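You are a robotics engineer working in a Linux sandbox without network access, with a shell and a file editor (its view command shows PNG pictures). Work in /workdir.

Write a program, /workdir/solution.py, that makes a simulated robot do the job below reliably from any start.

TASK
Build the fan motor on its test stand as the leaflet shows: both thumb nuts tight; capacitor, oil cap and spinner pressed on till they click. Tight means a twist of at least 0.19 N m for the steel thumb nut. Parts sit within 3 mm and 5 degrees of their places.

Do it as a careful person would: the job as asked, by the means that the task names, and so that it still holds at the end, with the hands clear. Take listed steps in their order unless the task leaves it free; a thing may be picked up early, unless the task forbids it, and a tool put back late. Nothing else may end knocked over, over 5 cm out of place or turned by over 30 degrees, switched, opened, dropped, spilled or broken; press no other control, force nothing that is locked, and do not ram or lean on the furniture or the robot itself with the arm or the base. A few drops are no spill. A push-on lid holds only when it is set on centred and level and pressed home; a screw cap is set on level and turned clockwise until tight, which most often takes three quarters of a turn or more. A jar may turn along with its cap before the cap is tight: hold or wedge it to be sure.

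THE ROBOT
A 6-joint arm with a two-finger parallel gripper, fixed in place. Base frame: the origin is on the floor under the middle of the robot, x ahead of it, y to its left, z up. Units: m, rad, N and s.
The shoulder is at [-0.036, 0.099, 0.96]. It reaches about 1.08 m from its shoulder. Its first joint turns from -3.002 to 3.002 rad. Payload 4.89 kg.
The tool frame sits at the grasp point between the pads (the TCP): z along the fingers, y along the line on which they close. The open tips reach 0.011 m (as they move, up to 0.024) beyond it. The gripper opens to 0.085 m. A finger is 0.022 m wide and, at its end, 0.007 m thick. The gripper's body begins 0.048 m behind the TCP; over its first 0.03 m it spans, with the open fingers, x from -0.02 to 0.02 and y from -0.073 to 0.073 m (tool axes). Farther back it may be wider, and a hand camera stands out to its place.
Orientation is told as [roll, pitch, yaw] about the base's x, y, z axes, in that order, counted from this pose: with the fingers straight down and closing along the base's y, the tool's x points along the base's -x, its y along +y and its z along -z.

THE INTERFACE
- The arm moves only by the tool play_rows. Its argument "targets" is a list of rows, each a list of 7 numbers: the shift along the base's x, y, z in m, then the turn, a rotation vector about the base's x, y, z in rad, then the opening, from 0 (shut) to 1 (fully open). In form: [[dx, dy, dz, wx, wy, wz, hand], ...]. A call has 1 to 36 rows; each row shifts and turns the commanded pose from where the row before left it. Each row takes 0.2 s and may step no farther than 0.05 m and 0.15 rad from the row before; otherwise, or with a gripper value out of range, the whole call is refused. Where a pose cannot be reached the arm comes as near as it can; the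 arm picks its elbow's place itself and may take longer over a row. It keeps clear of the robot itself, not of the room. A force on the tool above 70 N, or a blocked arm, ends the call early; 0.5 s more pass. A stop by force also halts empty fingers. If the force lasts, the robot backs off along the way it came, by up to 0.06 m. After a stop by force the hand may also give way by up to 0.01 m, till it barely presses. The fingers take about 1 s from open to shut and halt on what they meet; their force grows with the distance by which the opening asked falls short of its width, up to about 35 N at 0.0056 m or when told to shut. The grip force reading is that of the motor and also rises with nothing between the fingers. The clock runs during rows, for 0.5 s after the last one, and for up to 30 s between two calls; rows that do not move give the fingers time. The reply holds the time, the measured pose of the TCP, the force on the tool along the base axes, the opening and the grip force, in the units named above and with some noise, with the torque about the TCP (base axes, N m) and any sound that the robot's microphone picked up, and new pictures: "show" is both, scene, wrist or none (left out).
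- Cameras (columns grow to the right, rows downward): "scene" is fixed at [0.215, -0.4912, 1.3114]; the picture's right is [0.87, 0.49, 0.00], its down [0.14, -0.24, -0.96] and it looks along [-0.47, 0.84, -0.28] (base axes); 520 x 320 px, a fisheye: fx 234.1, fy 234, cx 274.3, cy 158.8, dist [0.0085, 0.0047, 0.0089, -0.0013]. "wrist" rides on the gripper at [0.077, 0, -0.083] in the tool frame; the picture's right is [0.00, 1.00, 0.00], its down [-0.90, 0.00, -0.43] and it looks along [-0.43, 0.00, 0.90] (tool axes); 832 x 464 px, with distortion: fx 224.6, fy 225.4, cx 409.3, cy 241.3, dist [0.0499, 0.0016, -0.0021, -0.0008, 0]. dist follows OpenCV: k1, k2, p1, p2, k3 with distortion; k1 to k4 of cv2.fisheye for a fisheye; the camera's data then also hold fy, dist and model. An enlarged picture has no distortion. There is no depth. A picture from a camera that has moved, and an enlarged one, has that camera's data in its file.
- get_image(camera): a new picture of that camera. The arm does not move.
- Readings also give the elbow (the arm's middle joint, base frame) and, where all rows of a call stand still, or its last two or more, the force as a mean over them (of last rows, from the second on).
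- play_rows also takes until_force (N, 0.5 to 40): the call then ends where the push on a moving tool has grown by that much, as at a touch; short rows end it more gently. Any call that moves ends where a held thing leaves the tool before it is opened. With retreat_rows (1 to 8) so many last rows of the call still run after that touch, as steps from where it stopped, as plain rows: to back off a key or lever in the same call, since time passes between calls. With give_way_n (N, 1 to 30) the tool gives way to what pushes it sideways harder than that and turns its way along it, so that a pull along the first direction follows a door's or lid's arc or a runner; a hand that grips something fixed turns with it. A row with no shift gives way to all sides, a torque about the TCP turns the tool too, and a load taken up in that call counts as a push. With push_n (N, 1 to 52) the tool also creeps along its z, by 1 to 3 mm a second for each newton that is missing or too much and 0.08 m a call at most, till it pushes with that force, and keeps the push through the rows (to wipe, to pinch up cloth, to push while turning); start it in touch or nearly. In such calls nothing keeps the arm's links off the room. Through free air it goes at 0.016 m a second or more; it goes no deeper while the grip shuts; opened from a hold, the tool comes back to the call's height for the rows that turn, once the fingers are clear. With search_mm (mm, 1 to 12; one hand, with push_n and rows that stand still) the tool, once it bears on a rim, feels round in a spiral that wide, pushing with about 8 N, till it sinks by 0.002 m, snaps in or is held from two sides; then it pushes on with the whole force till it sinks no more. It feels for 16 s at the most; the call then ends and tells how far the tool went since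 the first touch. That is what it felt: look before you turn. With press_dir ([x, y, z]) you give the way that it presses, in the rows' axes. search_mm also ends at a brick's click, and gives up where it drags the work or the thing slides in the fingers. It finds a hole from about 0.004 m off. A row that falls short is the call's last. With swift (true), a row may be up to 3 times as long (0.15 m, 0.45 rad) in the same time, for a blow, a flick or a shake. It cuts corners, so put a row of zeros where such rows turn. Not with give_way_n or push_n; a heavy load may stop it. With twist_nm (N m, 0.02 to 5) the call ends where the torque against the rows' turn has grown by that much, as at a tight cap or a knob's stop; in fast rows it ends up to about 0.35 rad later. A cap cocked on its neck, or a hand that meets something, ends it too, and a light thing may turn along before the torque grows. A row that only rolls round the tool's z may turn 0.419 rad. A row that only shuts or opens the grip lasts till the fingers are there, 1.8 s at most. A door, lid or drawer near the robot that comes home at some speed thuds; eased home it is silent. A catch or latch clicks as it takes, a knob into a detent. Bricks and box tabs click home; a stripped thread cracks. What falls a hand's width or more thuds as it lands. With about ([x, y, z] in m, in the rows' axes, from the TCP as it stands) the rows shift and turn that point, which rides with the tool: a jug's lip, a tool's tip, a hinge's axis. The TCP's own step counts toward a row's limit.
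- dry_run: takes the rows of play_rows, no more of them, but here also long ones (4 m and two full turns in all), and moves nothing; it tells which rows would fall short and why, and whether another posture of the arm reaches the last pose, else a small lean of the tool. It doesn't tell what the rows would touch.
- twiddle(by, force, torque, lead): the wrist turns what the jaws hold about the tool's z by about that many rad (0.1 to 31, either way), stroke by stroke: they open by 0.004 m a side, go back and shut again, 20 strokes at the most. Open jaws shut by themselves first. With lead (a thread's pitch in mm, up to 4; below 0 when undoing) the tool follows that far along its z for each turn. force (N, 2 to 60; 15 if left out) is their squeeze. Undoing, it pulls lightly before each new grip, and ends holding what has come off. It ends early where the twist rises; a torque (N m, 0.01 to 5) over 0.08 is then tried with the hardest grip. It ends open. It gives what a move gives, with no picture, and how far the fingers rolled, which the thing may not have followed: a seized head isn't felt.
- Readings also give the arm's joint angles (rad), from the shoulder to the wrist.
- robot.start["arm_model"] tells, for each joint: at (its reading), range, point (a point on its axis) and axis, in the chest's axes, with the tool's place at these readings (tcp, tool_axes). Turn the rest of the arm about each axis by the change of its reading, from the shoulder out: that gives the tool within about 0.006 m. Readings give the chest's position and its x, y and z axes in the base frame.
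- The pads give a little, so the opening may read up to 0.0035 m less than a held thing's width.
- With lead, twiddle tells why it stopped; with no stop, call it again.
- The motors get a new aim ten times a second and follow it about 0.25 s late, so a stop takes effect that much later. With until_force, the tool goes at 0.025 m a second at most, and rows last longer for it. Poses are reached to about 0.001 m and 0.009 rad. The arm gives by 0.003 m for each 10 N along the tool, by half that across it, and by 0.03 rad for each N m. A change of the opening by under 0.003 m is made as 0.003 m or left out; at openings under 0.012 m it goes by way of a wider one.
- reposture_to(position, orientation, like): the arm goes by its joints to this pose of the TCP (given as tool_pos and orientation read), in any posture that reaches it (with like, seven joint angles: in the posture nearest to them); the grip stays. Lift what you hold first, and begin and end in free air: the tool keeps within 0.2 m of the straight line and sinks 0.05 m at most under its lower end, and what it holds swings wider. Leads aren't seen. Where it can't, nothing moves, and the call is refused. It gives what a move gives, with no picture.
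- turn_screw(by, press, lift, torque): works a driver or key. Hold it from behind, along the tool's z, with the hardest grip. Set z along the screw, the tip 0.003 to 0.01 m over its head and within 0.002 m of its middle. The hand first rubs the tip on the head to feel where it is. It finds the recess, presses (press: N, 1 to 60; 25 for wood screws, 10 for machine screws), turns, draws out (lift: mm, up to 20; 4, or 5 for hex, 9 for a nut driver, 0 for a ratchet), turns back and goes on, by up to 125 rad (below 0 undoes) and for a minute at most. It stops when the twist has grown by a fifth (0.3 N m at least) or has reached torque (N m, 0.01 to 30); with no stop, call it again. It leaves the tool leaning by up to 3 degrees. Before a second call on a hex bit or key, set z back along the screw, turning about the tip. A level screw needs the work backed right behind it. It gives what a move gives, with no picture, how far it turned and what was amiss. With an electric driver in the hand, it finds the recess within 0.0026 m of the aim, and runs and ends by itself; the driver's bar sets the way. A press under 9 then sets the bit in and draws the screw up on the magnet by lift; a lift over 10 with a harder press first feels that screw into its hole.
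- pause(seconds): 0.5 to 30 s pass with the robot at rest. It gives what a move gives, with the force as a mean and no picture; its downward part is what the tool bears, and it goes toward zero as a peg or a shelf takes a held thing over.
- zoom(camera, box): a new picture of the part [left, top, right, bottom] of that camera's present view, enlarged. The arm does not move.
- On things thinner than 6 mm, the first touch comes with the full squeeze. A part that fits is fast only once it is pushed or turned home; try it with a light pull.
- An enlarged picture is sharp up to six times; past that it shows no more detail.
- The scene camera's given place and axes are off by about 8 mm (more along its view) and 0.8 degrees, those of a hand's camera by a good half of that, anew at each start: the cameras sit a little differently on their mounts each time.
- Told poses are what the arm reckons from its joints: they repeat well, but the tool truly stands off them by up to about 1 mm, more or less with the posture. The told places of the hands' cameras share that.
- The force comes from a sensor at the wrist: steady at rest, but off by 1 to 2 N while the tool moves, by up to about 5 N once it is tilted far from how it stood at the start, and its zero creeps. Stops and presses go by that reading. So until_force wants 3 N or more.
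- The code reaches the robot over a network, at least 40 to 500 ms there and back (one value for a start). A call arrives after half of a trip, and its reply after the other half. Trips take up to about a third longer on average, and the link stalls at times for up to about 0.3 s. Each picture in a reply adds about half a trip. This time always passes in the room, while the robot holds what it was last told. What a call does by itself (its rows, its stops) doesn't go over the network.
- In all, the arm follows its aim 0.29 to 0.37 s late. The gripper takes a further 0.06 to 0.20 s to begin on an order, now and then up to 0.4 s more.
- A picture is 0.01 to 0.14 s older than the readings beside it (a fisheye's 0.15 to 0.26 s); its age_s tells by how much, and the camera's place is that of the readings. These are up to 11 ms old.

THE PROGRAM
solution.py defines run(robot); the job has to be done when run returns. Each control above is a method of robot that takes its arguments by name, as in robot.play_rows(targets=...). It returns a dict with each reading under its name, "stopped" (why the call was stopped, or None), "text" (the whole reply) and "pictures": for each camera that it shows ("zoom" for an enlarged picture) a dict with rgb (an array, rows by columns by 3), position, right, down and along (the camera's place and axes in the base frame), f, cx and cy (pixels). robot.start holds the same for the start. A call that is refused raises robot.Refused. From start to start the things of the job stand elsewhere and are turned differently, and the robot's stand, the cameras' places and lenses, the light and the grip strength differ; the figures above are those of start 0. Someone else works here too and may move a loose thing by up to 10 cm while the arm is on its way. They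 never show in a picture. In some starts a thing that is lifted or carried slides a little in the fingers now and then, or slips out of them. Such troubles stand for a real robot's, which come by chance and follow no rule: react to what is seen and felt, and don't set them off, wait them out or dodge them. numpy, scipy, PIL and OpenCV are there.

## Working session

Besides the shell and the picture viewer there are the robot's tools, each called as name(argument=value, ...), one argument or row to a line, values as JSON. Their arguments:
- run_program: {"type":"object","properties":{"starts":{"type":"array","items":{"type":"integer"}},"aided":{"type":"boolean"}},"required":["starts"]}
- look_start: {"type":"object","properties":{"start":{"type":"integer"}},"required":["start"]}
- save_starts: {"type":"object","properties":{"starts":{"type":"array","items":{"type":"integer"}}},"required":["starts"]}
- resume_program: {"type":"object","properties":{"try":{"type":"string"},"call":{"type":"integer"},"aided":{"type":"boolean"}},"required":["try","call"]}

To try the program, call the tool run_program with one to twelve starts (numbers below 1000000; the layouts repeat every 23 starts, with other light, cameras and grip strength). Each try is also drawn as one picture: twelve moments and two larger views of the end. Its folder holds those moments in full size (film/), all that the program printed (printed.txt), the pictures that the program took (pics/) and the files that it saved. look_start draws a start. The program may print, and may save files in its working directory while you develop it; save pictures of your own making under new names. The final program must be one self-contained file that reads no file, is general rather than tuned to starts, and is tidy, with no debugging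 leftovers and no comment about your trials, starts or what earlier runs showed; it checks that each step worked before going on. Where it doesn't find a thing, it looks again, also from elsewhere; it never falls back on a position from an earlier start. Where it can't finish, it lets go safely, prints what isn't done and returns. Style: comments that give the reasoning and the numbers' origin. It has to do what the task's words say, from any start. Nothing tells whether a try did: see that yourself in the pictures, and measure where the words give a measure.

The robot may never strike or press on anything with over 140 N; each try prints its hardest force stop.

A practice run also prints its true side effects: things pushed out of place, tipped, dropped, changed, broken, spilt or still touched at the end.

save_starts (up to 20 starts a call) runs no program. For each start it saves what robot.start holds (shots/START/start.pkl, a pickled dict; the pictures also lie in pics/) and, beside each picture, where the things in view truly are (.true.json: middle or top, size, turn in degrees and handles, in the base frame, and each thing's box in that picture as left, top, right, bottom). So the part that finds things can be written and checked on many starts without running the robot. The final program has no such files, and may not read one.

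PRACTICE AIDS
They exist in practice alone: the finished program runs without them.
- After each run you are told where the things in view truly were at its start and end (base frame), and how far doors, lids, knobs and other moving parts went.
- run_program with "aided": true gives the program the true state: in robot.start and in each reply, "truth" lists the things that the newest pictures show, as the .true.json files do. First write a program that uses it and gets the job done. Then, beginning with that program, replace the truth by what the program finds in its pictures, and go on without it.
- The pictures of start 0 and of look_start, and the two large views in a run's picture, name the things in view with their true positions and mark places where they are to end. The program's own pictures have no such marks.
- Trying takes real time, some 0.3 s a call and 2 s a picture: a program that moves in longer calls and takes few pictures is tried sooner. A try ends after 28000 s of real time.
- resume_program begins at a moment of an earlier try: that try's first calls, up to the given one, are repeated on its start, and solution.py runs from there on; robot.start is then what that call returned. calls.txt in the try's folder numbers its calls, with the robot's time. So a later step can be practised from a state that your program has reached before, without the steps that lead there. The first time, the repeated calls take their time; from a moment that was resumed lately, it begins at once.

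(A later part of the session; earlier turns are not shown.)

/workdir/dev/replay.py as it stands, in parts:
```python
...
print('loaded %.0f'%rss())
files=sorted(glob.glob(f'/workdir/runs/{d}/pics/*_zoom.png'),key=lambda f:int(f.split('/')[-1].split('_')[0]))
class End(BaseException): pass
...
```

View /tmp/m.png

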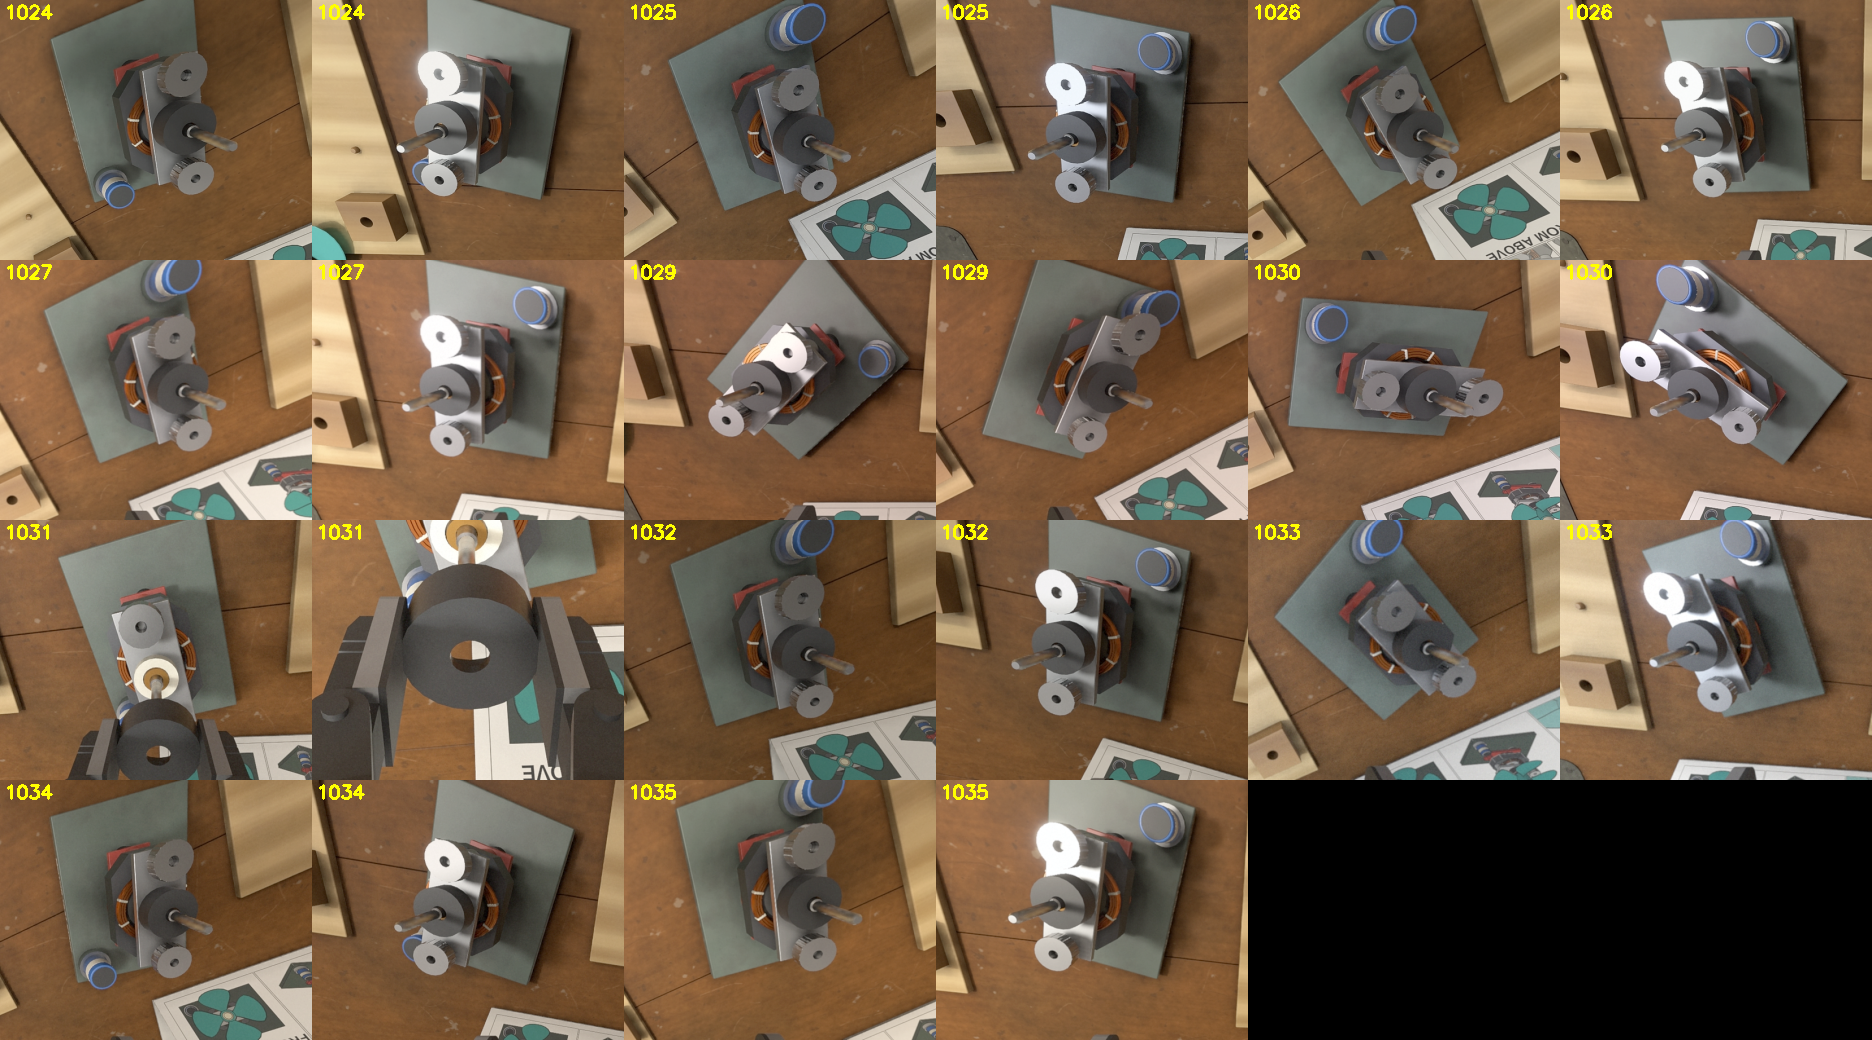

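```bash
cd /workdir && cmp solution.py dev/final_candidate_3.py && echo same; python3 - <<'E'
import glob,cv2,numpy as np
rows=[]
for d in ('044_start1028','044_start1031'):
    fs=sorted(glob.glob(f'/workdir/runs/{d}/pics/*_zoom.png'),key=lambda f:int(f.split('/')[-1].split('_')[0]))[-48:]
    t=[]
    for f in fs:
        im=cv2.imread(f); h,w=im.shape[:2]; im=cv2.resize(im[:,w//2-int(h*.6):w//2+int(h*.6)],(156,130),interpolation=cv2.INTER_AREA)
        im=np.uint8(255*(im/255.)**.7); cv2.putText(im,d[-4:]+' '+f.split('/')[-1].split('_')[0],(2,12),0,.4,(0,255,255),1); t.append(im)
    rows+=[np.hstack(t[i:i+12]) for i in range(0,48,12)]
cv2.imwrite('/tmp/m.png',np.vstack(rows))
E
```

```text
same
```

View /tmp/m.png

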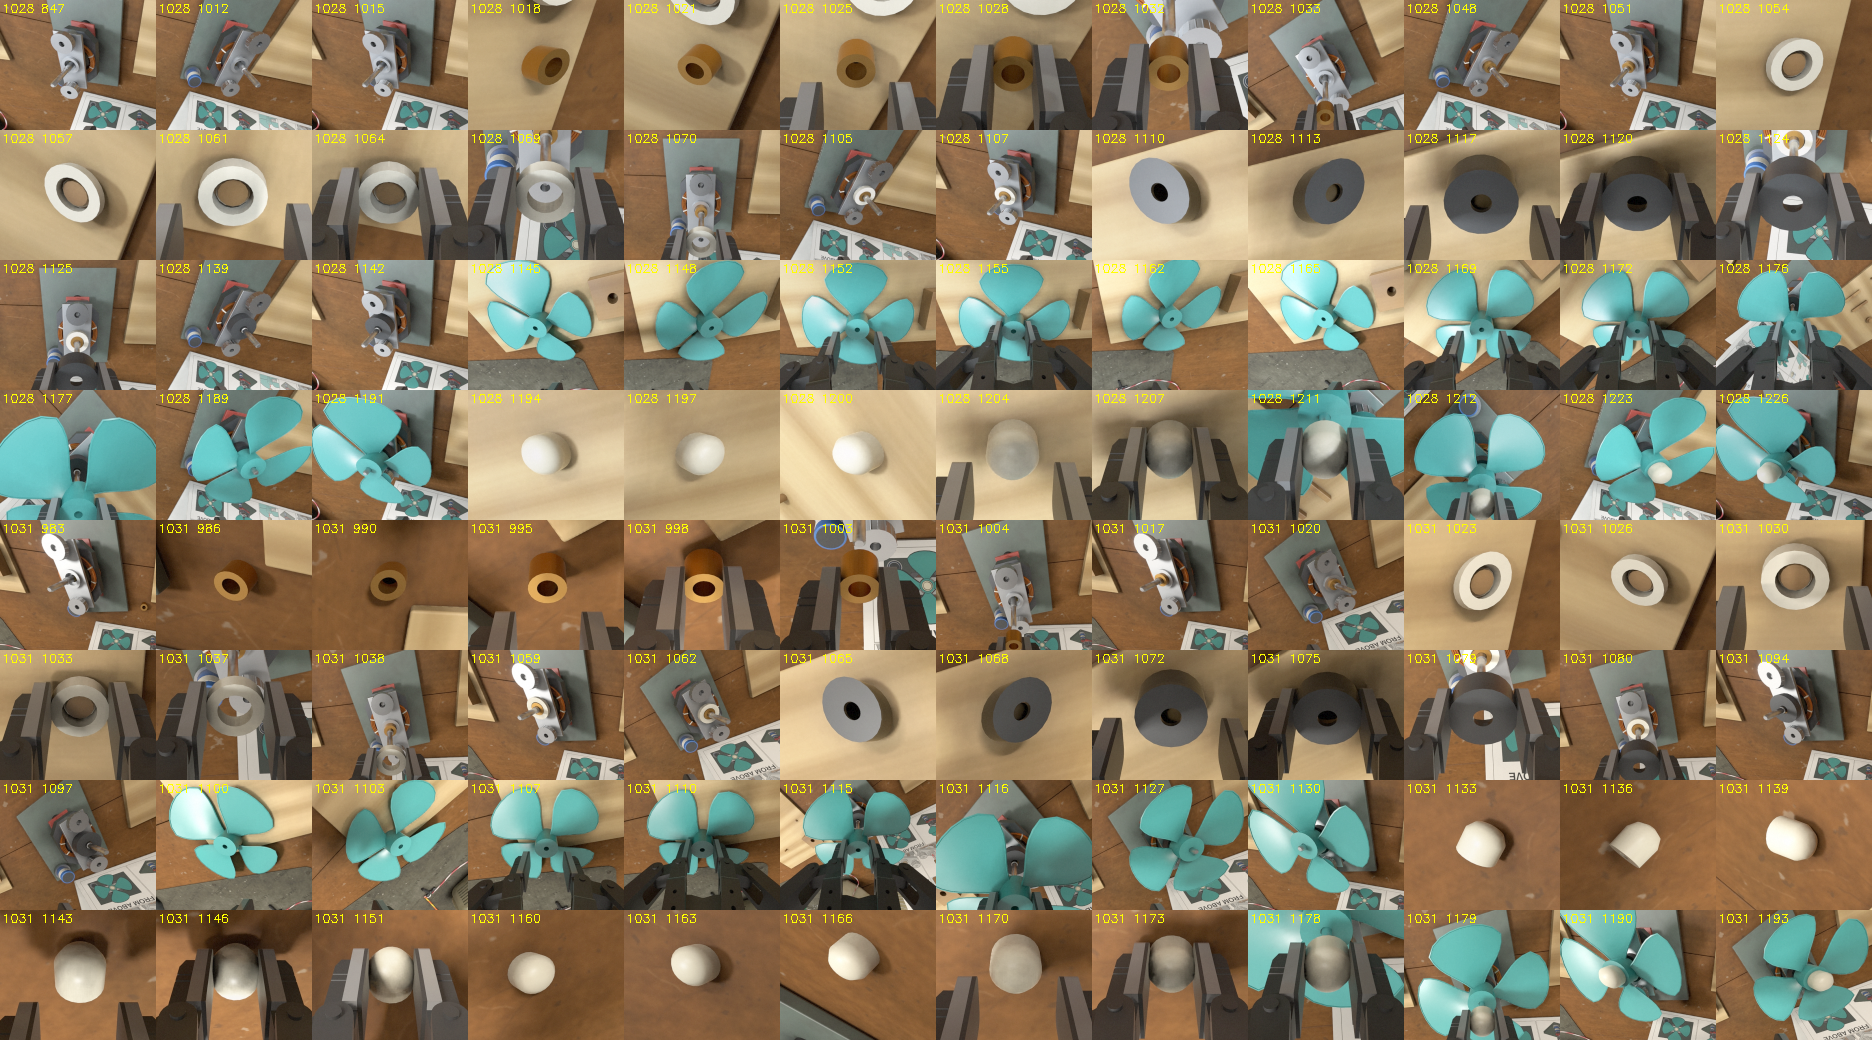

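run_program(
  starts=[1036,1037,1038,1039,1040,1041,1042,1043,1044,1045,1046,1047],
)

```text
start 1036: the program ran to its end; ended at 2068 s after 954 calls; force stops 0; side effects: none; picture: runs/045_start1036/film.png
truly, at the start (base frame, m): motor test stand middle [0.58, 0.591, 0.812], turned -48.0 degrees; rubber mount middle [0.391, 0.839, 0.776], turned 106.0 degrees; rubber mount middle [0.233, 0.719, 0.776], turned -141.0 degrees; red rear bracket middle [0.421, 0.647, 0.786], turned 115.0 degrees; sleeve bearing middle [0.31, 0.606, 0.776], turned -36.0 degrees; felt ring middle [0.272, 0.753, 0.778], turned -45.0 degrees; sleeve bearing middle [0.353, 0.58, 0.776], turned -45.0 degrees; felt ring middle [0.314, 0.711, 0.778], turned -45.0 degrees; wound stator middle [0.449, 0.718, 0.785], turned -45.0 degrees; cage rotor middle [0.708, 0.606, 0.777], turned 152.0 degrees; yellow spacer middle [0.651, 0.502, 0.765], turned 58.0 degrees; silver front bracket middle [0.346, 0.792, 0.782], turned -45.0 degrees; teal fan blade middle [0.842, 0.29, 0.782], turned 115.0 degrees; steel thumb nut middle [0.586, 0.396, 0.778], turned -90.0 degrees; steel thumb nut middle [0.762, 0.406, 0.778], turned -114.0 degrees; black oil cap middle [0.62, 0.301, 0.777], turned -23.0 degrees
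truly, at the end (base frame, m): motor test stand middle [0.58, 0.591, 0.812], turned -48.0 degrees; red rear bracket middle [0.581, 0.591, 0.8], turned -48.0 degrees; wound stator middle [0.58, 0.591, 0.821], turned 132.0 degrees; cage rotor middle [0.581, 0.591, 0.85], turned 116.0 degrees; silver front bracket middle [0.58, 0.591, 0.843], turned 132.0 degrees; teal fan blade middle [0.58, 0.592, 0.886], turned -138.0 degrees; steel thumb nut middle [0.556, 0.618, 0.86], turned 154.0 degrees; steel thumb nut middle [0.604, 0.564, 0.86], turned 132.0 degrees; black oil cap middle [0.58, 0.591, 0.859], turned -58.0 degrees; cream spinner middle [0.581, 0.591, 0.911], turned 103.0 degrees; blue run capacitor middle [0.593, 0.517, 0.794], turned -54.0 degrees; rotor board middle [0.724, 0.361, 0.775], turned -45.0 degrees; stator board middle [0.36, 0.714, 0.769], turned -45.0 degrees
capacitor fitted
rubber mount fitted
rubber mount fitted
red bracket fitted
bearing fitted
felt ring fitted
stator fitted
rotor fitted
spacer fitted
silver bracket fitted
the thumb nut bears a twist of 0.46 N m
the thumb nut bears a twist of 0.47 N m
thumb nut fitted
the thumb nut bears a twist of 0.44 N m
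the thumb nut bears a twist of 0.36 N m
thumb nut fitted
bearing fitted
felt ring fitted
oil cap fitted
fan blade fitted
the spinner is not where it was; trying again
spinner fitted

start 1037: the program ran to its end; ended at 2055 s after 1009 calls; force stops 0; side effects: none; picture: runs/045_start1037/film.png
truly, at the start (base frame, m): motor test stand middle [0.615, 0.516, 0.812], turned -138.0 degrees; rubber mount middle [0.412, 0.751, 0.776], turned -71.0 degrees; rubber mount middle [0.361, 0.675, 0.776], turned -135.0 degrees; red rear bracket middle [0.457, 0.537, 0.772], turned 41.0 degrees; sleeve bearing middle [0.363, 0.612, 0.776], turned 165.0 degrees; felt ring middle [0.343, 0.753, 0.778], turned -45.0 degrees; sleeve bearing middle [0.537, 0.626, 0.767], turned -65.0 degrees; felt ring middle [0.385, 0.711, 0.778], turned -45.0 degrees; wound stator middle [0.497, 0.689, 0.785], turned -147.0 degrees; cage rotor middle [0.853, 0.415, 0.788], turned 48.0 degrees; silver front bracket middle [0.473, 0.828, 0.782], turned -40.0 degrees; teal fan blade middle [0.885, 0.361, 0.784], turned -42.0 degrees; steel thumb nut middle [0.681, 0.404, 0.778], turned 37.0 degrees; steel thumb nut middle [0.7, 0.303, 0.778], turned -41.0 degrees; black oil cap middle [0.815, 0.261, 0.777], turned 20.0 degrees; cream spinner middle [0.777, 0.215, 0.779], turned -137.0 degrees
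truly, at the end (base frame, m): motor test stand middle [0.615, 0.516, 0.812], turned -138.0 degrees; rubber mount middle [0.589, 0.491, 0.781], turned -137.0 degrees; red rear bracket middle [0.615, 0.516, 0.8], turned 42.0 degrees; wound stator middle [0.616, 0.516, 0.821], turned -137.0 degrees; cage rotor middle [0.615, 0.516, 0.85], turned -77.0 degrees; silver front bracket middle [0.616, 0.516, 0.843], turned -138.0 degrees; teal fan blade middle [0.615, 0.516, 0.885], turned -48.0 degrees; steel thumb nut middle [0.642, 0.54, 0.86], turned 23.0 degrees; black oil cap middle [0.616, 0.516, 0.859], turned 37.0 degrees; cream spinner middle [0.615, 0.516, 0.911], turned -115.0 degrees; blue run capacitor middle [0.541, 0.502, 0.794], turned -133.0 degrees; rotor board middle [0.792, 0.362, 0.775], turned -41.0 degrees
capacitor fitted
rubber mount fitted
rubber mount fitted
red bracket fitted
bearing fitted
felt ring fitted
stator fitted
rotor fitted
spacer fitted
silver bracket fitted
the thumb nut bears a twist of 0.34 N m
the thumb nut bears a twist of 0.32 N m
thumb nut fitted
the thumb nut bears a twist of 0.31 N m
the thumb nut bears a twist of 0.22 N m
thumb nut fitted
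bearing fitted
felt ring fitted
oil cap fitted
fan blade fitted
spinner fitted

start 1038: the program ran to its end; ended at 1885 s after 957 calls; force stops 0; side effects: none; picture: runs/045_start1038/film.png
truly, at the start (base frame, m): motor test stand middle [0.48, 0.621, 0.812], turned -53.0 degrees; rubber mount middle [0.173, 0.712, 0.768], turned 135.0 degrees; rubber mount middle [0.411, 0.722, 0.767], turned 177.0 degrees; red rear bracket middle [0.267, 0.736, 0.785], turned 39.0 degrees; sleeve bearing middle [0.346, 0.74, 0.776], turned -112.0 degrees; felt ring middle [0.202, 0.824, 0.778], turned -45.0 degrees; sleeve bearing middle [0.466, 0.778, 0.767], turned 61.0 degrees; felt ring middle [0.244, 0.781, 0.778], turned -45.0 degrees; wound stator middle [0.396, 0.822, 0.785], turned 70.0 degrees; cage rotor middle [0.532, 0.735, 0.82], turned -132.0 degrees; yellow spacer middle [0.626, 0.519, 0.774], turned 18.0 degrees; silver front bracket middle [0.248, 0.872, 0.782], turned -35.0 degrees; teal fan blade middle [0.773, 0.381, 0.783], turned 39.0 degrees; steel thumb nut middle [0.555, 0.495, 0.778], turned 104.0 degrees; steel thumb nut middle [0.635, 0.348, 0.778], turned 159.0 degrees; black oil cap middle [0.587, 0.319, 0.777], turned -8.0 degrees
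truly, at the end (base frame, m): motor test stand middle [0.48, 0.621, 0.812], turned -53.0 degrees; red rear bracket middle [0.479, 0.621, 0.8], turned 127.0 degrees; wound stator middle [0.479, 0.621, 0.821], turned 127.0 degrees; cage rotor middle [0.479, 0.621, 0.85], turned -137.0 degrees; silver front bracket middle [0.479, 0.621, 0.843], turned -53.0 degrees; teal fan blade middle [0.479, 0.621, 0.885], turned 37.0 degrees; steel thumb nut middle [0.458, 0.649, 0.86], turned 165.0 degrees; steel thumb nut middle [0.501, 0.592, 0.86], turned -149.0 degrees; black oil cap middle [0.479, 0.621, 0.859], turned 135.0 degrees; cream spinner middle [0.479, 0.621, 0.911], turned -122.0 degrees; blue run capacitor middle [0.487, 0.545, 0.794], turned -34.0 degrees; rotor board middle [0.657, 0.433, 0.775], turned -50.0 degrees; stator board middle [0.29, 0.785, 0.769], turned -45.0 degrees
capacitor fitted
rubber mount fitted
rubber mount fitted
red bracket: it slipped out of the fingers; trying again
red bracket fitted
bearing fitted
felt ring fitted
stator fitted
rotor fitted
spacer fitted
silver bracket fitted
the thumb nut bears a twist of 0.25 N m
the thumb nut bears a twist of 0.30 N m
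thumb nut fitted
the thumb nut bears a twist of 0.33 N m
the thumb nut bears a twist of 0.33 N m
thumb nut fitted
bearing: the fingers did not close on it as they should; trying again
bearing fitted
felt ring fitted
oil cap fitted
fan blade fitted
spinner fitted

start 1039: the program ran to its end; ended at 2010 s after 955 calls; force stops 0; side effects: none; picture: runs/045_start1039/film.png
truly, at the start (base frame, m): motor test stand middle [0.565, 0.63, 0.812], turned 156.0 degrees; rubber mount middle [0.348, 0.677, 0.776], turned -7.0 degrees; red rear bracket middle [0.378, 0.718, 0.788], turned -45.0 degrees; sleeve bearing middle [0.292, 0.685, 0.776], turned -111.0 degrees; felt ring middle [0.272, 0.824, 0.778], turned -45.0 degrees; sleeve bearing middle [0.373, 0.609, 0.767], turned 143.0 degrees; wound stator middle [0.475, 0.774, 0.785], turned -123.0 degrees; cage rotor middle [0.707, 0.54, 0.832], turned -43.0 degrees; yellow spacer middle [0.695, 0.486, 0.774], turned 120.0 degrees; silver front bracket middle [0.346, 0.863, 0.782], turned -45.0 degrees; teal fan blade middle [0.867, 0.432, 0.783], turned -112.0 degrees; steel thumb nut middle [0.591, 0.461, 0.778], turned -132.0 degrees; black oil cap middle [0.682, 0.298, 0.777], turned 178.0 degrees; cream spinner middle [0.621, 0.334, 0.779], turned -162.0 degrees; blue run capacitor middle [0.371, 0.926, 0.782], turned -138.0 degrees
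truly, at the end (base frame, m): motor test stand middle [0.565, 0.63, 0.812], turned 156.0 degrees; red rear bracket middle [0.565, 0.63, 0.8], turned 156.0 degrees; wound stator middle [0.565, 0.631, 0.821], turned 156.0 degrees; cage rotor middle [0.565, 0.631, 0.85], turned -31.0 degrees; silver front bracket middle [0.565, 0.63, 0.843], turned -24.0 degrees; teal fan blade middle [0.565, 0.631, 0.885], turned -114.0 degrees; steel thumb nut middle [0.532, 0.645, 0.86], turned 68.0 degrees; black oil cap middle [0.565, 0.63, 0.859], turned 127.0 degrees; cream spinner middle [0.565, 0.631, 0.911], turned -171.0 degrees; blue run capacitor middle [0.523, 0.693, 0.794], turned 131.0 degrees; rotor board middle [0.722, 0.423, 0.775], turned -43.0 degrees
truly, parts that move: test block lid turns from 0 (shut) to 100 (open) degrees: -0 at the start, -0 to -0 on the way, -0 at the end
capacitor fitted
rubber mount fitted
rubber mount fitted
red bracket fitted
bearing fitted
felt ring fitted
stator fitted
rotor fitted
spacer fitted
the silver bracket is not where it was; trying again
silver bracket fitted
the thumb nut bears a twist of 0.24 N m
the thumb nut bears a twist of 0.26 N m
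thumb nut fitted
the thumb nut bears a twist of 0.28 N m
the thumb nut bears a twist of 0.24 N m
thumb nut fitted
bearing fitted
felt ring fitted
oil cap fitted
fan blade fitted
spinner fitted

start 1040: the program ran to its end; ended at 2207 s after 1056 calls; force stops 0; side effects: none; picture: runs/045_start1040/film.png
truly, at the start (base frame, m): motor test stand middle [0.486, 0.491, 0.812], turned -38.0 degrees; rubber mount middle [0.227, 0.62, 0.776], turned -136.0 degrees; rubber mount middle [0.51, 0.672, 0.768], turned 60.0 degrees; red rear bracket middle [0.377, 0.623, 0.786], turned 137.0 degrees; felt ring middle [0.237, 0.718, 0.778], turned -45.0 degrees; sleeve bearing middle [0.303, 0.797, 0.776], turned -163.0 degrees; felt ring middle [0.279, 0.675, 0.778], turned -45.0 degrees; wound stator middle [0.431, 0.664, 0.785], turned -47.0 degrees; cage rotor middle [0.581, 0.602, 0.82], turned -103.0 degrees; yellow spacer middle [0.635, 0.492, 0.765], turned -158.0 degrees; silver front bracket middle [0.45, 0.755, 0.774], turned 131.0 degrees; teal fan blade middle [0.833, 0.28, 0.781], turned 45.0 degrees; steel thumb nut middle [0.627, 0.343, 0.778], turned -96.0 degrees; steel thumb nut middle [0.72, 0.223, 0.778], turned -45.0 degrees; black oil cap middle [0.721, 0.363, 0.777], turned 13.0 degrees; cream spinner middle [0.655, 0.24, 0.779], turned -136.0 degrees
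truly, at the end (base frame, m): motor test stand middle [0.486, 0.491, 0.812], turned -38.0 degrees; red rear bracket middle [0.486, 0.491, 0.8], turned -38.0 degrees; wound stator middle [0.486, 0.491, 0.821], turned 142.0 degrees; cage rotor middle [0.486, 0.492, 0.85], turned -105.0 degrees; silver front bracket middle [0.486, 0.491, 0.843], turned 142.0 degrees; teal fan blade middle [0.486, 0.491, 0.885], turned 142.0 degrees; steel thumb nut middle [0.458, 0.513, 0.86], turned 176.0 degrees; steel thumb nut middle [0.515, 0.469, 0.86], turned -120.0 degrees; black oil cap middle [0.486, 0.491, 0.859], turned -10.0 degrees; cream spinner middle [0.486, 0.492, 0.911], turned -146.0 degrees; blue run capacitor middle [0.512, 0.42, 0.794], turned -17.0 degrees; rotor board middle [0.686, 0.325, 0.775], turned -45.0 degrees; stator board middle [0.325, 0.679, 0.769], turned -45.0 degrees
capacitor fitted
rubber mount fitted
rubber mount fitted
red bracket fitted
bearing: it cannot be made out between the fingers; trying again
bearing fitted
felt ring fitted
stator fitted
rotor fitted
spacer fitted
silver bracket fitted
the thumb nut bears a twist of 0.23 N m
the thumb nut bears a twist of 0.26 N m
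thumb nut fitted
the thumb nut bears a twist of 0.23 N m
the thumb nut bears a twist of 0.25 N m
thumb nut fitted
bearing fitted
felt ring fitted
oil cap fitted
fan blade fitted
spinner fitted

start 1041: the program ran to its end; ended at 1976 s after 981 calls; force stops 0; side effects: none; picture: runs/045_start1041/film.png
truly, at the start (base frame, m): motor test stand middle [0.524, 0.575, 0.812], turned -137.0 degrees; rubber mount middle [0.26, 0.616, 0.776], turned 125.0 degrees; rubber mount middle [0.198, 0.665, 0.776], turned -45.0 degrees; red rear bracket middle [0.355, 0.635, 0.785], turned 84.0 degrees; sleeve bearing middle [0.314, 0.687, 0.776], turned 57.0 degrees; felt ring middle [0.202, 0.753, 0.778], turned -45.0 degrees; sleeve bearing middle [0.305, 0.54, 0.767], turned 100.0 degrees; felt ring middle [0.244, 0.711, 0.778], turned -45.0 degrees; wound stator middle [0.426, 0.728, 0.785], turned 153.0 degrees; cage rotor middle [0.561, 0.548, 0.778], turned -146.0 degrees; yellow spacer middle [0.547, 0.455, 0.766], turned 46.0 degrees; silver front bracket middle [0.276, 0.792, 0.782], turned -45.0 degrees; teal fan blade middle [0.764, 0.416, 0.783], turned -156.0 degrees; steel thumb nut middle [0.487, 0.388, 0.77], turned 79.0 degrees; steel thumb nut middle [0.574, 0.28, 0.778], turned 144.0 degrees; black oil cap middle [0.601, 0.208, 0.775], turned 79.0 degrees
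truly, at the end (base frame, m): motor test stand middle [0.524, 0.575, 0.812], turned -137.0 degrees; rubber mount middle [0.497, 0.55, 0.781], turned -132.0 degrees; red rear bracket middle [0.524, 0.575, 0.8], turned 43.0 degrees; wound stator middle [0.524, 0.575, 0.821], turned -137.0 degrees; cage rotor middle [0.524, 0.575, 0.85], turned -112.0 degrees; silver front bracket middle [0.524, 0.575, 0.843], turned -138.0 degrees; teal fan blade middle [0.524, 0.575, 0.885], turned -138.0 degrees; steel thumb nut middle [0.55, 0.6, 0.86], turned 135.0 degrees; black oil cap middle [0.524, 0.575, 0.859], turned 68.0 degrees; cream spinner middle [0.524, 0.575, 0.911], turned -19.0 degrees; blue run capacitor middle [0.45, 0.561, 0.794], turned -45.0 degrees; rotor board middle [0.651, 0.361, 0.775], turned -45.0 degrees; stator board middle [0.29, 0.714, 0.769], turned -45.0 degrees
capacitor fitted
rubber mount fitted
rubber mount fitted
red bracket fitted
bearing fitted
felt ring: it does not go on; trying again
felt ring fitted
stator fitted
rotor fitted
spacer fitted
silver bracket fitted
the thumb nut bears a twist of 0.33 N m
the thumb nut bears a twist of 0.31 N m
thumb nut fitted
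the thumb nut bears a twist of 0.29 N m
the thumb nut bears a twist of 0.23 N m
thumb nut fitted
bearing fitted
felt ring fitted
oil cap fitted
fan blade fitted
spinner fitted

start 1042: the program ran to its end; ended at 1916 s after 986 calls; force stops 0; side effects: none; picture: runs/045_start1042/film.png
truly, at the start (base frame, m): motor test stand middle [0.452, 0.684, 0.812], turned 13.0 degrees; rubber mount middle [0.39, 0.931, 0.776], turned -139.0 degrees; red rear bracket middle [0.308, 0.788, 0.788], turned -45.0 degrees; sleeve bearing middle [0.257, 0.738, 0.776], turned 141.0 degrees; felt ring middle [0.202, 0.894, 0.778], turned -45.0 degrees; sleeve bearing middle [0.283, 0.721, 0.776], turned -45.0 degrees; felt ring middle [0.244, 0.852, 0.778], turned -45.0 degrees; wound stator middle [0.374, 0.838, 0.785], turned 161.0 degrees; cage rotor middle [0.666, 0.673, 0.829], turned -11.0 degrees; yellow spacer middle [0.619, 0.57, 0.774], turned 39.0 degrees; silver front bracket middle [0.28, 0.976, 0.782], turned -88.0 degrees; teal fan blade middle [0.817, 0.475, 0.781], turned -73.0 degrees; steel thumb nut middle [0.522, 0.57, 0.773], turned 45.0 degrees; steel thumb nut middle [0.684, 0.361, 0.778], turned -46.0 degrees; black oil cap middle [0.563, 0.45, 0.777], turned 120.0 degrees; cream spinner middle [0.617, 0.328, 0.774], turned 140.0 degrees
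truly, at the end (base frame, m): motor test stand middle [0.452, 0.684, 0.812], turned 13.0 degrees; rubber mount middle [0.417, 0.675, 0.781], turned 137.0 degrees; red rear bracket middle [0.452, 0.684, 0.8], turned -167.0 degrees; wound stator middle [0.452, 0.684, 0.821], turned -166.0 degrees; cage rotor middle [0.452, 0.684, 0.85], turned -6.0 degrees; silver front bracket middle [0.452, 0.684, 0.843], turned -167.0 degrees; teal fan blade middle [0.452, 0.684, 0.885], turned 13.0 degrees; steel thumb nut middle [0.487, 0.692, 0.86], turned 31.0 degrees; steel thumb nut middle [0.417, 0.675, 0.86], turned -90.0 degrees; black oil cap middle [0.452, 0.684, 0.859], turned 130.0 degrees; cream spinner middle [0.452, 0.684, 0.911], turned 150.0 degrees; blue run capacitor middle [0.523, 0.66, 0.794], turned 30.0 degrees; rotor board middle [0.651, 0.502, 0.775], turned -45.0 degrees
capacitor fitted
rubber mount fitted
rubber mount fitted
red bracket fitted
bearing fitted
felt ring fitted
stator fitted
rotor fitted
spacer fitted
silver bracket: it slipped out of the fingers; trying again
silver bracket fitted
the thumb nut bears a twist of 0.35 N m
the thumb nut bears a twist of 0.30 N m
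thumb nut fitted
the thumb nut bears a twist of 0.23 N m
the thumb nut bears a twist of 0.37 N m
thumb nut fitted
bearing fitted
felt ring fitted
oil cap fitted
fan blade fitted
spinner fitted

start 1043: the program ran to its end; ended at 2080 s after 1064 calls; force stops 0; side effects: none; picture: runs/045_start1043/film.png
truly, at the start (base frame, m): motor test stand middle [0.612, 0.553, 0.812], turned -43.0 degrees; rubber mount middle [0.284, 0.708, 0.776], turned 83.0 degrees; rubber mount middle [0.344, 0.677, 0.776], turned -180.0 degrees; red rear bracket middle [0.461, 0.557, 0.78], turned 129.0 degrees; sleeve bearing middle [0.477, 0.786, 0.776], turned 98.0 degrees; felt ring middle [0.343, 0.753, 0.778], turned -45.0 degrees; sleeve bearing middle [0.529, 0.822, 0.768], turned 136.0 degrees; felt ring middle [0.385, 0.711, 0.778], turned -45.0 degrees; wound stator middle [0.515, 0.689, 0.785], turned -43.0 degrees; cage rotor middle [0.73, 0.433, 0.82], turned 43.0 degrees; silver front bracket middle [0.42, 0.765, 0.782], turned 132.0 degrees; teal fan blade middle [0.87, 0.285, 0.783], turned 48.0 degrees; steel thumb nut middle [0.561, 0.437, 0.769], turned 29.0 degrees; steel thumb nut middle [0.757, 0.328, 0.778], turned 59.0 degrees; black oil cap middle [0.75, 0.223, 0.777], turned -84.0 degrees; cream spinner middle [0.812, 0.543, 0.77], turned -79.0 degrees
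truly, at the end (base frame, m): motor test stand middle [0.612, 0.553, 0.812], turned -43.0 degrees; red rear bracket middle [0.612, 0.554, 0.8], turned -43.0 degrees; wound stator middle [0.613, 0.553, 0.821], turned 137.0 degrees; cage rotor middle [0.612, 0.554, 0.85], turned 49.0 degrees; silver front bracket middle [0.612, 0.553, 0.843], turned -43.0 degrees; teal fan blade middle [0.612, 0.554, 0.885], turned 48.0 degrees; steel thumb nut middle [0.638, 0.529, 0.86], turned -84.0 degrees; steel thumb nut middle [0.586, 0.578, 0.86], turned -26.0 degrees; black oil cap middle [0.612, 0.553, 0.859], turned -101.0 degrees; cream spinner middle [0.613, 0.554, 0.911], turned -99.0 degrees; blue run capacitor middle [0.632, 0.48, 0.794], turned -160.0 degrees; stator board middle [0.431, 0.714, 0.769], turned -45.0 degrees
capacitor fitted
rubber mount fitted
rubber mount fitted
red bracket fitted
bearing fitted
felt ring: it slipped out of the fingers; trying again
felt ring fitted
stator fitted
rotor fitted
spacer fitted
silver bracket fitted
the thumb nut bears a twist of 0.28 N m
the thumb nut bears a twist of 0.28 N m
thumb nut fitted
the thumb nut bears a twist of 0.33 N m
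the thumb nut bears a twist of 0.25 N m
thumb nut fitted
bearing fitted
felt ring fitted
oil cap fitted
fan blade fitted
spinner fitted

start 1044: the program ran to its end; ended at 1996 s after 931 calls; force stops 0; side effects: none; picture: runs/045_start1044/film.png
truly, at the start (base frame, m): motor test stand middle [0.495, 0.636, 0.812], turned -45.0 degrees; rubber mount middle [0.151, 0.761, 0.776], turned 130.0 degrees; rubber mount middle [0.192, 0.765, 0.776], turned -53.0 degrees; red rear bracket middle [0.339, 0.684, 0.784], turned -80.0 degrees; sleeve bearing middle [0.452, 0.752, 0.767], turned 83.0 degrees; felt ring middle [0.202, 0.824, 0.778], turned -45.0 degrees; sleeve bearing middle [0.266, 0.634, 0.776], turned 21.0 degrees; felt ring middle [0.244, 0.781, 0.778], turned -45.0 degrees; wound stator middle [0.378, 0.788, 0.785], turned -45.0 degrees; cage rotor middle [0.576, 0.607, 0.798], turned 49.0 degrees; yellow spacer middle [0.587, 0.495, 0.774], turned -45.0 degrees; silver front bracket middle [0.276, 0.863, 0.782], turned -45.0 degrees; teal fan blade middle [0.736, 0.469, 0.783], turned 127.0 degrees; steel thumb nut middle [0.557, 0.415, 0.778], turned 35.0 degrees; steel thumb nut middle [0.686, 0.61, 0.772], turned -44.0 degrees; black oil cap middle [0.587, 0.328, 0.777], turned 103.0 degrees
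truly, at the end (base frame, m): motor test stand middle [0.495, 0.636, 0.812], turned -45.0 degrees; red rear bracket middle [0.495, 0.637, 0.8], turned -45.0 degrees; wound stator middle [0.496, 0.636, 0.821], turned -45.0 degrees; cage rotor middle [0.495, 0.636, 0.85], turned -39.0 degrees; silver front bracket middle [0.495, 0.636, 0.843], turned -45.0 degrees; teal fan blade middle [0.495, 0.636, 0.885], turned 134.0 degrees; steel thumb nut middle [0.47, 0.662, 0.86], turned 110.0 degrees; steel thumb nut middle [0.521, 0.611, 0.86], turned 56.0 degrees; black oil cap middle [0.495, 0.636, 0.859], turned -164.0 degrees; cream spinner middle [0.495, 0.636, 0.911], turned 48.0 degrees; blue run capacitor middle [0.512, 0.563, 0.794], turned -78.0 degrees; rotor board middle [0.651, 0.431, 0.775], turned -45.0 degrees
capacitor fitted
rubber mount fitted
rubber mount fitted
red bracket fitted
bearing fitted
felt ring fitted
stator fitted
rotor fitted
spacer fitted
silver bracket fitted
the thumb nut bears a twist of 0.27 N m
the thumb nut bears a twist of 0.24 N m
thumb nut fitted
the thumb nut bears a twist of 0.25 N m
the thumb nut bears a twist of 0.30 N m
thumb nut fitted
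bearing fitted
felt ring fitted
oil cap fitted
fan blade fitted
spinner fitted

start 1045: the program ran to its end; ended at 1735 s after 867 calls; force stops 0; side effects: none; picture: runs/045_start1045/film.png
truly, at the start (base frame, m): motor test stand middle [0.508, 0.533, 0.812], turned -141.0 degrees; rubber mount middle [0.398, 0.561, 0.767], turned 170.0 degrees; red rear bracket middle [0.378, 0.647, 0.788], turned -45.0 degrees; felt ring middle [0.272, 0.753, 0.778], turned -45.0 degrees; felt ring middle [0.314, 0.711, 0.778], turned -45.0 degrees; wound stator middle [0.489, 0.712, 0.785], turned 71.0 degrees; cage rotor middle [0.616, 0.48, 0.82], turned -161.0 degrees; yellow spacer middle [0.747, 0.507, 0.774], turned -31.0 degrees; silver front bracket middle [0.374, 0.76, 0.782], turned 83.0 degrees; teal fan blade middle [0.842, 0.429, 0.783], turned -131.0 degrees; steel thumb nut middle [0.604, 0.326, 0.778], turned 26.0 degrees; steel thumb nut middle [0.788, 0.311, 0.778], turned -11.0 degrees; black oil cap middle [0.726, 0.342, 0.777], turned -72.0 degrees; cream spinner middle [0.735, 0.241, 0.779], turned 47.0 degrees; blue run capacitor middle [0.429, 0.845, 0.773], turned 51.0 degrees
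truly, at the end (base frame, m): motor test stand middle [0.508, 0.533, 0.812], turned -141.0 degrees; rubber mount middle [0.479, 0.511, 0.781], turned -4.0 degrees; red rear bracket middle [0.507, 0.533, 0.8], turned -141.0 degrees; wound stator middle [0.507, 0.533, 0.821], turned 38.0 degrees; cage rotor middle [0.507, 0.533, 0.85], turned -154.0 degrees; silver front bracket middle [0.507, 0.533, 0.843], turned 39.0 degrees; teal fan blade middle [0.507, 0.534, 0.885], turned -143.0 degrees; steel thumb nut middle [0.536, 0.556, 0.86], turned 12.0 degrees; black oil cap middle [0.507, 0.533, 0.859], turned -54.0 degrees; cream spinner middle [0.507, 0.533, 0.911], turned 30.0 degrees; blue run capacitor middle [0.433, 0.524, 0.794], turned 47.0 degrees; stator board middle [0.36, 0.714, 0.769], turned -45.0 degrees; rotor board middle [0.721, 0.361, 0.775], turned -45.0 degrees
truly, parts that move: test block lid turns from 0 (shut) to 100 (open) degrees: -0 at the start, -0 to -0 on the way, -0 at the end
capacitor fitted
rubber mount fitted
rubber mount fitted
red bracket fitted
bearing fitted
felt ring fitted
stator fitted
rotor fitted
spacer fitted
silver bracket fitted
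the thumb nut bears a twist of 0.26 N m
the thumb nut bears a twist of 0.36 N m
thumb nut fitted
the thumb nut bears a twist of 0.31 N m
the thumb nut bears a twist of 0.29 N m
thumb nut fitted
bearing fitted
felt ring fitted
oil cap fitted
fan blade fitted
spinner fitted

start 1046: the program ran to its end; ended at 2238 s after 1187 calls; force stops 0; side effects: none; picture: runs/045_start1046/film.png
truly, at the start (base frame, m): motor test stand middle [0.685, 0.627, 0.812], turned -145.0 degrees; rubber mount middle [0.315, 0.728, 0.776], turned -156.0 degrees; rubber mount middle [0.368, 0.689, 0.776], turned 20.0 degrees; red rear bracket middle [0.494, 0.578, 0.776], turned -136.0 degrees; felt ring middle [0.378, 0.788, 0.778], turned -45.0 degrees; felt ring middle [0.421, 0.746, 0.778], turned -45.0 degrees; wound stator middle [0.567, 0.744, 0.785], turned 55.0 degrees; cage rotor middle [0.816, 0.645, 0.777], turned 23.0 degrees; yellow spacer middle [0.8, 0.464, 0.774], turned -160.0 degrees; silver front bracket middle [0.453, 0.827, 0.782], turned -45.0 degrees; teal fan blade middle [0.987, 0.376, 0.783], turned -81.0 degrees; steel thumb nut middle [0.751, 0.413, 0.778], turned -71.0 degrees; steel thumb nut middle [0.796, 0.38, 0.778], turned -8.0 degrees; black oil cap middle [0.72, 0.324, 0.777], turned -23.0 degrees; cream spinner middle [0.823, 0.217, 0.779], turned -29.0 degrees; blue run capacitor middle [0.535, 0.819, 0.782], turned 5.0 degrees
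truly, at the end (base frame, m): motor test stand middle [0.685, 0.627, 0.812], turned -145.0 degrees; rubber mount middle [0.655, 0.607, 0.781], turned 57.0 degrees; red rear bracket middle [0.685, 0.627, 0.8], turned -145.0 degrees; sleeve bearing middle [0.426, 0.667, 0.776], turned 7.0 degrees; felt ring middle [0.421, 0.746, 0.778], turned -45.0 degrees; wound stator middle [0.685, 0.627, 0.821], turned 35.0 degrees; cage rotor middle [0.679, 0.624, 0.867], turned 26.0 degrees; silver front bracket middle [0.453, 0.827, 0.782], turned -45.0 degrees; teal fan blade middle [0.987, 0.376, 0.783], turned -81.0 degrees; steel thumb nut middle [0.751, 0.413, 0.778], turned -71.0 degrees; steel thumb nut middle [0.796, 0.38, 0.778], turned -8.0 degrees; black oil cap middle [0.72, 0.324, 0.777], turned -23.0 degrees; cream spinner middle [0.823, 0.217, 0.779], turned -29.0 degrees; blue run capacitor middle [0.609, 0.623, 0.794], turned 156.0 degrees
capacitor fitted
rubber mount fitted
rubber mount fitted
red bracket fitted
bearing fitted
felt ring fitted
stator fitted
stopped: no rotor was found. Not done: rotor, spacer, silver bracket, thumb nut, thumb nut, bearing, felt ring, oil cap, fan blade, spinner

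start 1047: the program ran to its end; ended at 1960 s after 1000 calls; force stops 0; side effects: none; picture: runs/045_start1047/film.png
truly, at the start (base frame, m): motor test stand middle [0.526, 0.509, 0.812], turned 32.0 degrees; rubber mount middle [0.398, 0.746, 0.776], turned 162.0 degrees; rubber mount middle [0.544, 0.72, 0.77], turned 115.0 degrees; red rear bracket middle [0.403, 0.623, 0.787], turned 146.0 degrees; sleeve bearing middle [0.371, 0.544, 0.767], turned -157.0 degrees; felt ring middle [0.272, 0.753, 0.778], turned -45.0 degrees; sleeve bearing middle [0.335, 0.594, 0.776], turned -66.0 degrees; felt ring middle [0.315, 0.711, 0.778], turned -45.0 degrees; wound stator middle [0.465, 0.692, 0.785], turned 36.0 degrees; cage rotor middle [0.804, 0.599, 0.777], turned 141.0 degrees; yellow spacer middle [0.667, 0.506, 0.766], turned 48.0 degrees; silver front bracket middle [0.352, 0.848, 0.779], turned -63.0 degrees; teal fan blade middle [0.832, 0.425, 0.783], turned 125.0 degrees; steel thumb nut middle [0.639, 0.389, 0.778], turned -35.0 degrees; black oil cap middle [0.717, 0.297, 0.777], turned -23.0 degrees; stator board middle [0.361, 0.714, 0.769], turned -45.0 degrees
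truly, at the end (base frame, m): motor test stand middle [0.526, 0.509, 0.812], turned 32.0 degrees; rubber mount middle [0.496, 0.489, 0.781], turned 117.0 degrees; red rear bracket middle [0.526, 0.509, 0.8], turned -148.0 degrees; wound stator middle [0.526, 0.508, 0.821], turned 32.0 degrees; cage rotor middle [0.527, 0.508, 0.85], turned 29.0 degrees; silver front bracket middle [0.526, 0.508, 0.843], turned -148.0 degrees; teal fan blade middle [0.527, 0.508, 0.885], turned 122.0 degrees; steel thumb nut middle [0.557, 0.528, 0.86], turned 2.0 degrees; black oil cap middle [0.526, 0.508, 0.859], turned 13.0 degrees; cream spinner middle [0.527, 0.508, 0.911], turned 126.0 degrees; rotor board middle [0.729, 0.373, 0.775], turned -44.0 degrees; stator board middle [0.361, 0.714, 0.769], turned -45.0 degrees
truly, parts that move: test block lid turns from 0 (shut) to 100 (open) degrees: -0 at the start, -0 to -0 on the way, -0 at the end
capacitor fitted
rubber mount fitted
rubber mount fitted
red bracket fitted
bearing fitted
felt ring fitted
stator fitted
rotor fitted
spacer: it cannot be made out between the fingers; trying again
spacer fitted
silver bracket fitted
the thumb nut bears a twist of 0.32 N m
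the thumb nut bears a twist of 0.25 N m
thumb nut fitted
the thumb nut bears a twist of 0.32 N m
the thumb nut bears a twist of 0.30 N m
thumb nut fitted
bearing fitted
felt ring fitted
oil cap fitted
fan blade fitted
spinner fitted
```

```bash
cd /workdir; cat > dev/t78.py <<'E'
import glob,cv2,numpy as np,sys
d,a,b=sys.argv[1],int(sys.argv[2]),int(sys.argv[3]); W=int(sys.argv[4]) if len(sys.argv)>4 else 156
fs=sorted(glob.glob(f'/workdir/runs/{d}/pics/*_zoom.png'),key=lambda f:int(f.split('/')[-1].split('_')[0]))
fs=[f for f in fs if a<=int(f.split('/')[-1].split('_')[0])<=b]; t=[]; n=1872//W
for f in fs:
    im=cv2.imread(f); h,w=im.shape[:2]; im=cv2.resize(im[:,w//2-int(h*.6):w//2+int(h*.6)],(W,W*5//6),interpolation=cv2.INTER_AREA)
    im=np.uint8(255*(im/255.)**.7); cv2.putText(im,f.split('/')[-1].split('_')[0],(2,12),0,.45,(0,255,255),1); t.append(im)
t+=[0*t[0]]*(-len(t)%n); print(len(fs))
cv2.imwrite('/tmp/m.png',np.vstack([np.hstack(t[i:i+n]) for i in range(0,len(t),n)]))
E
python3 dev/t78.py 045_start1046 330 720
```

```text
107
```

View /tmp/m.png

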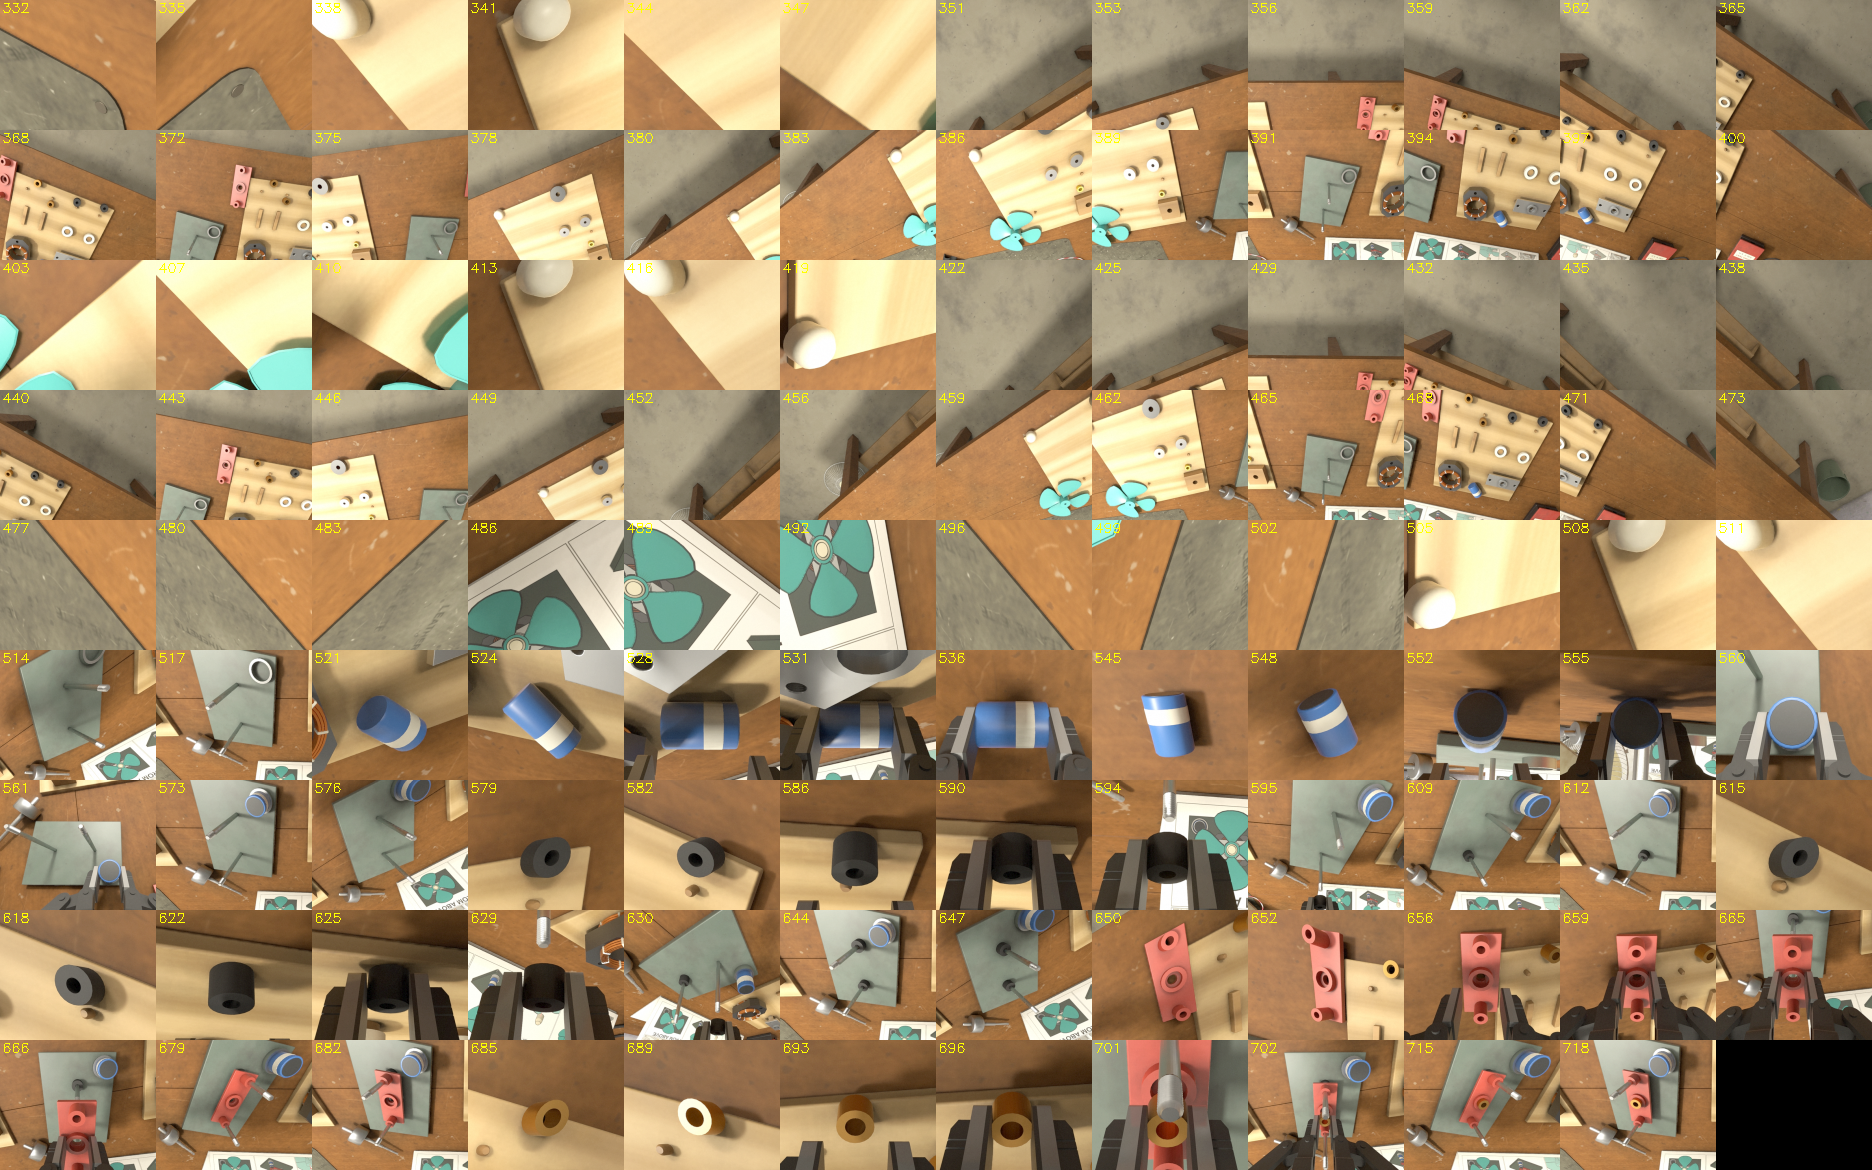

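```bash
cd /workdir && python3 dev/t78.py 045_start1046 750 960 234
```

```text
37
```

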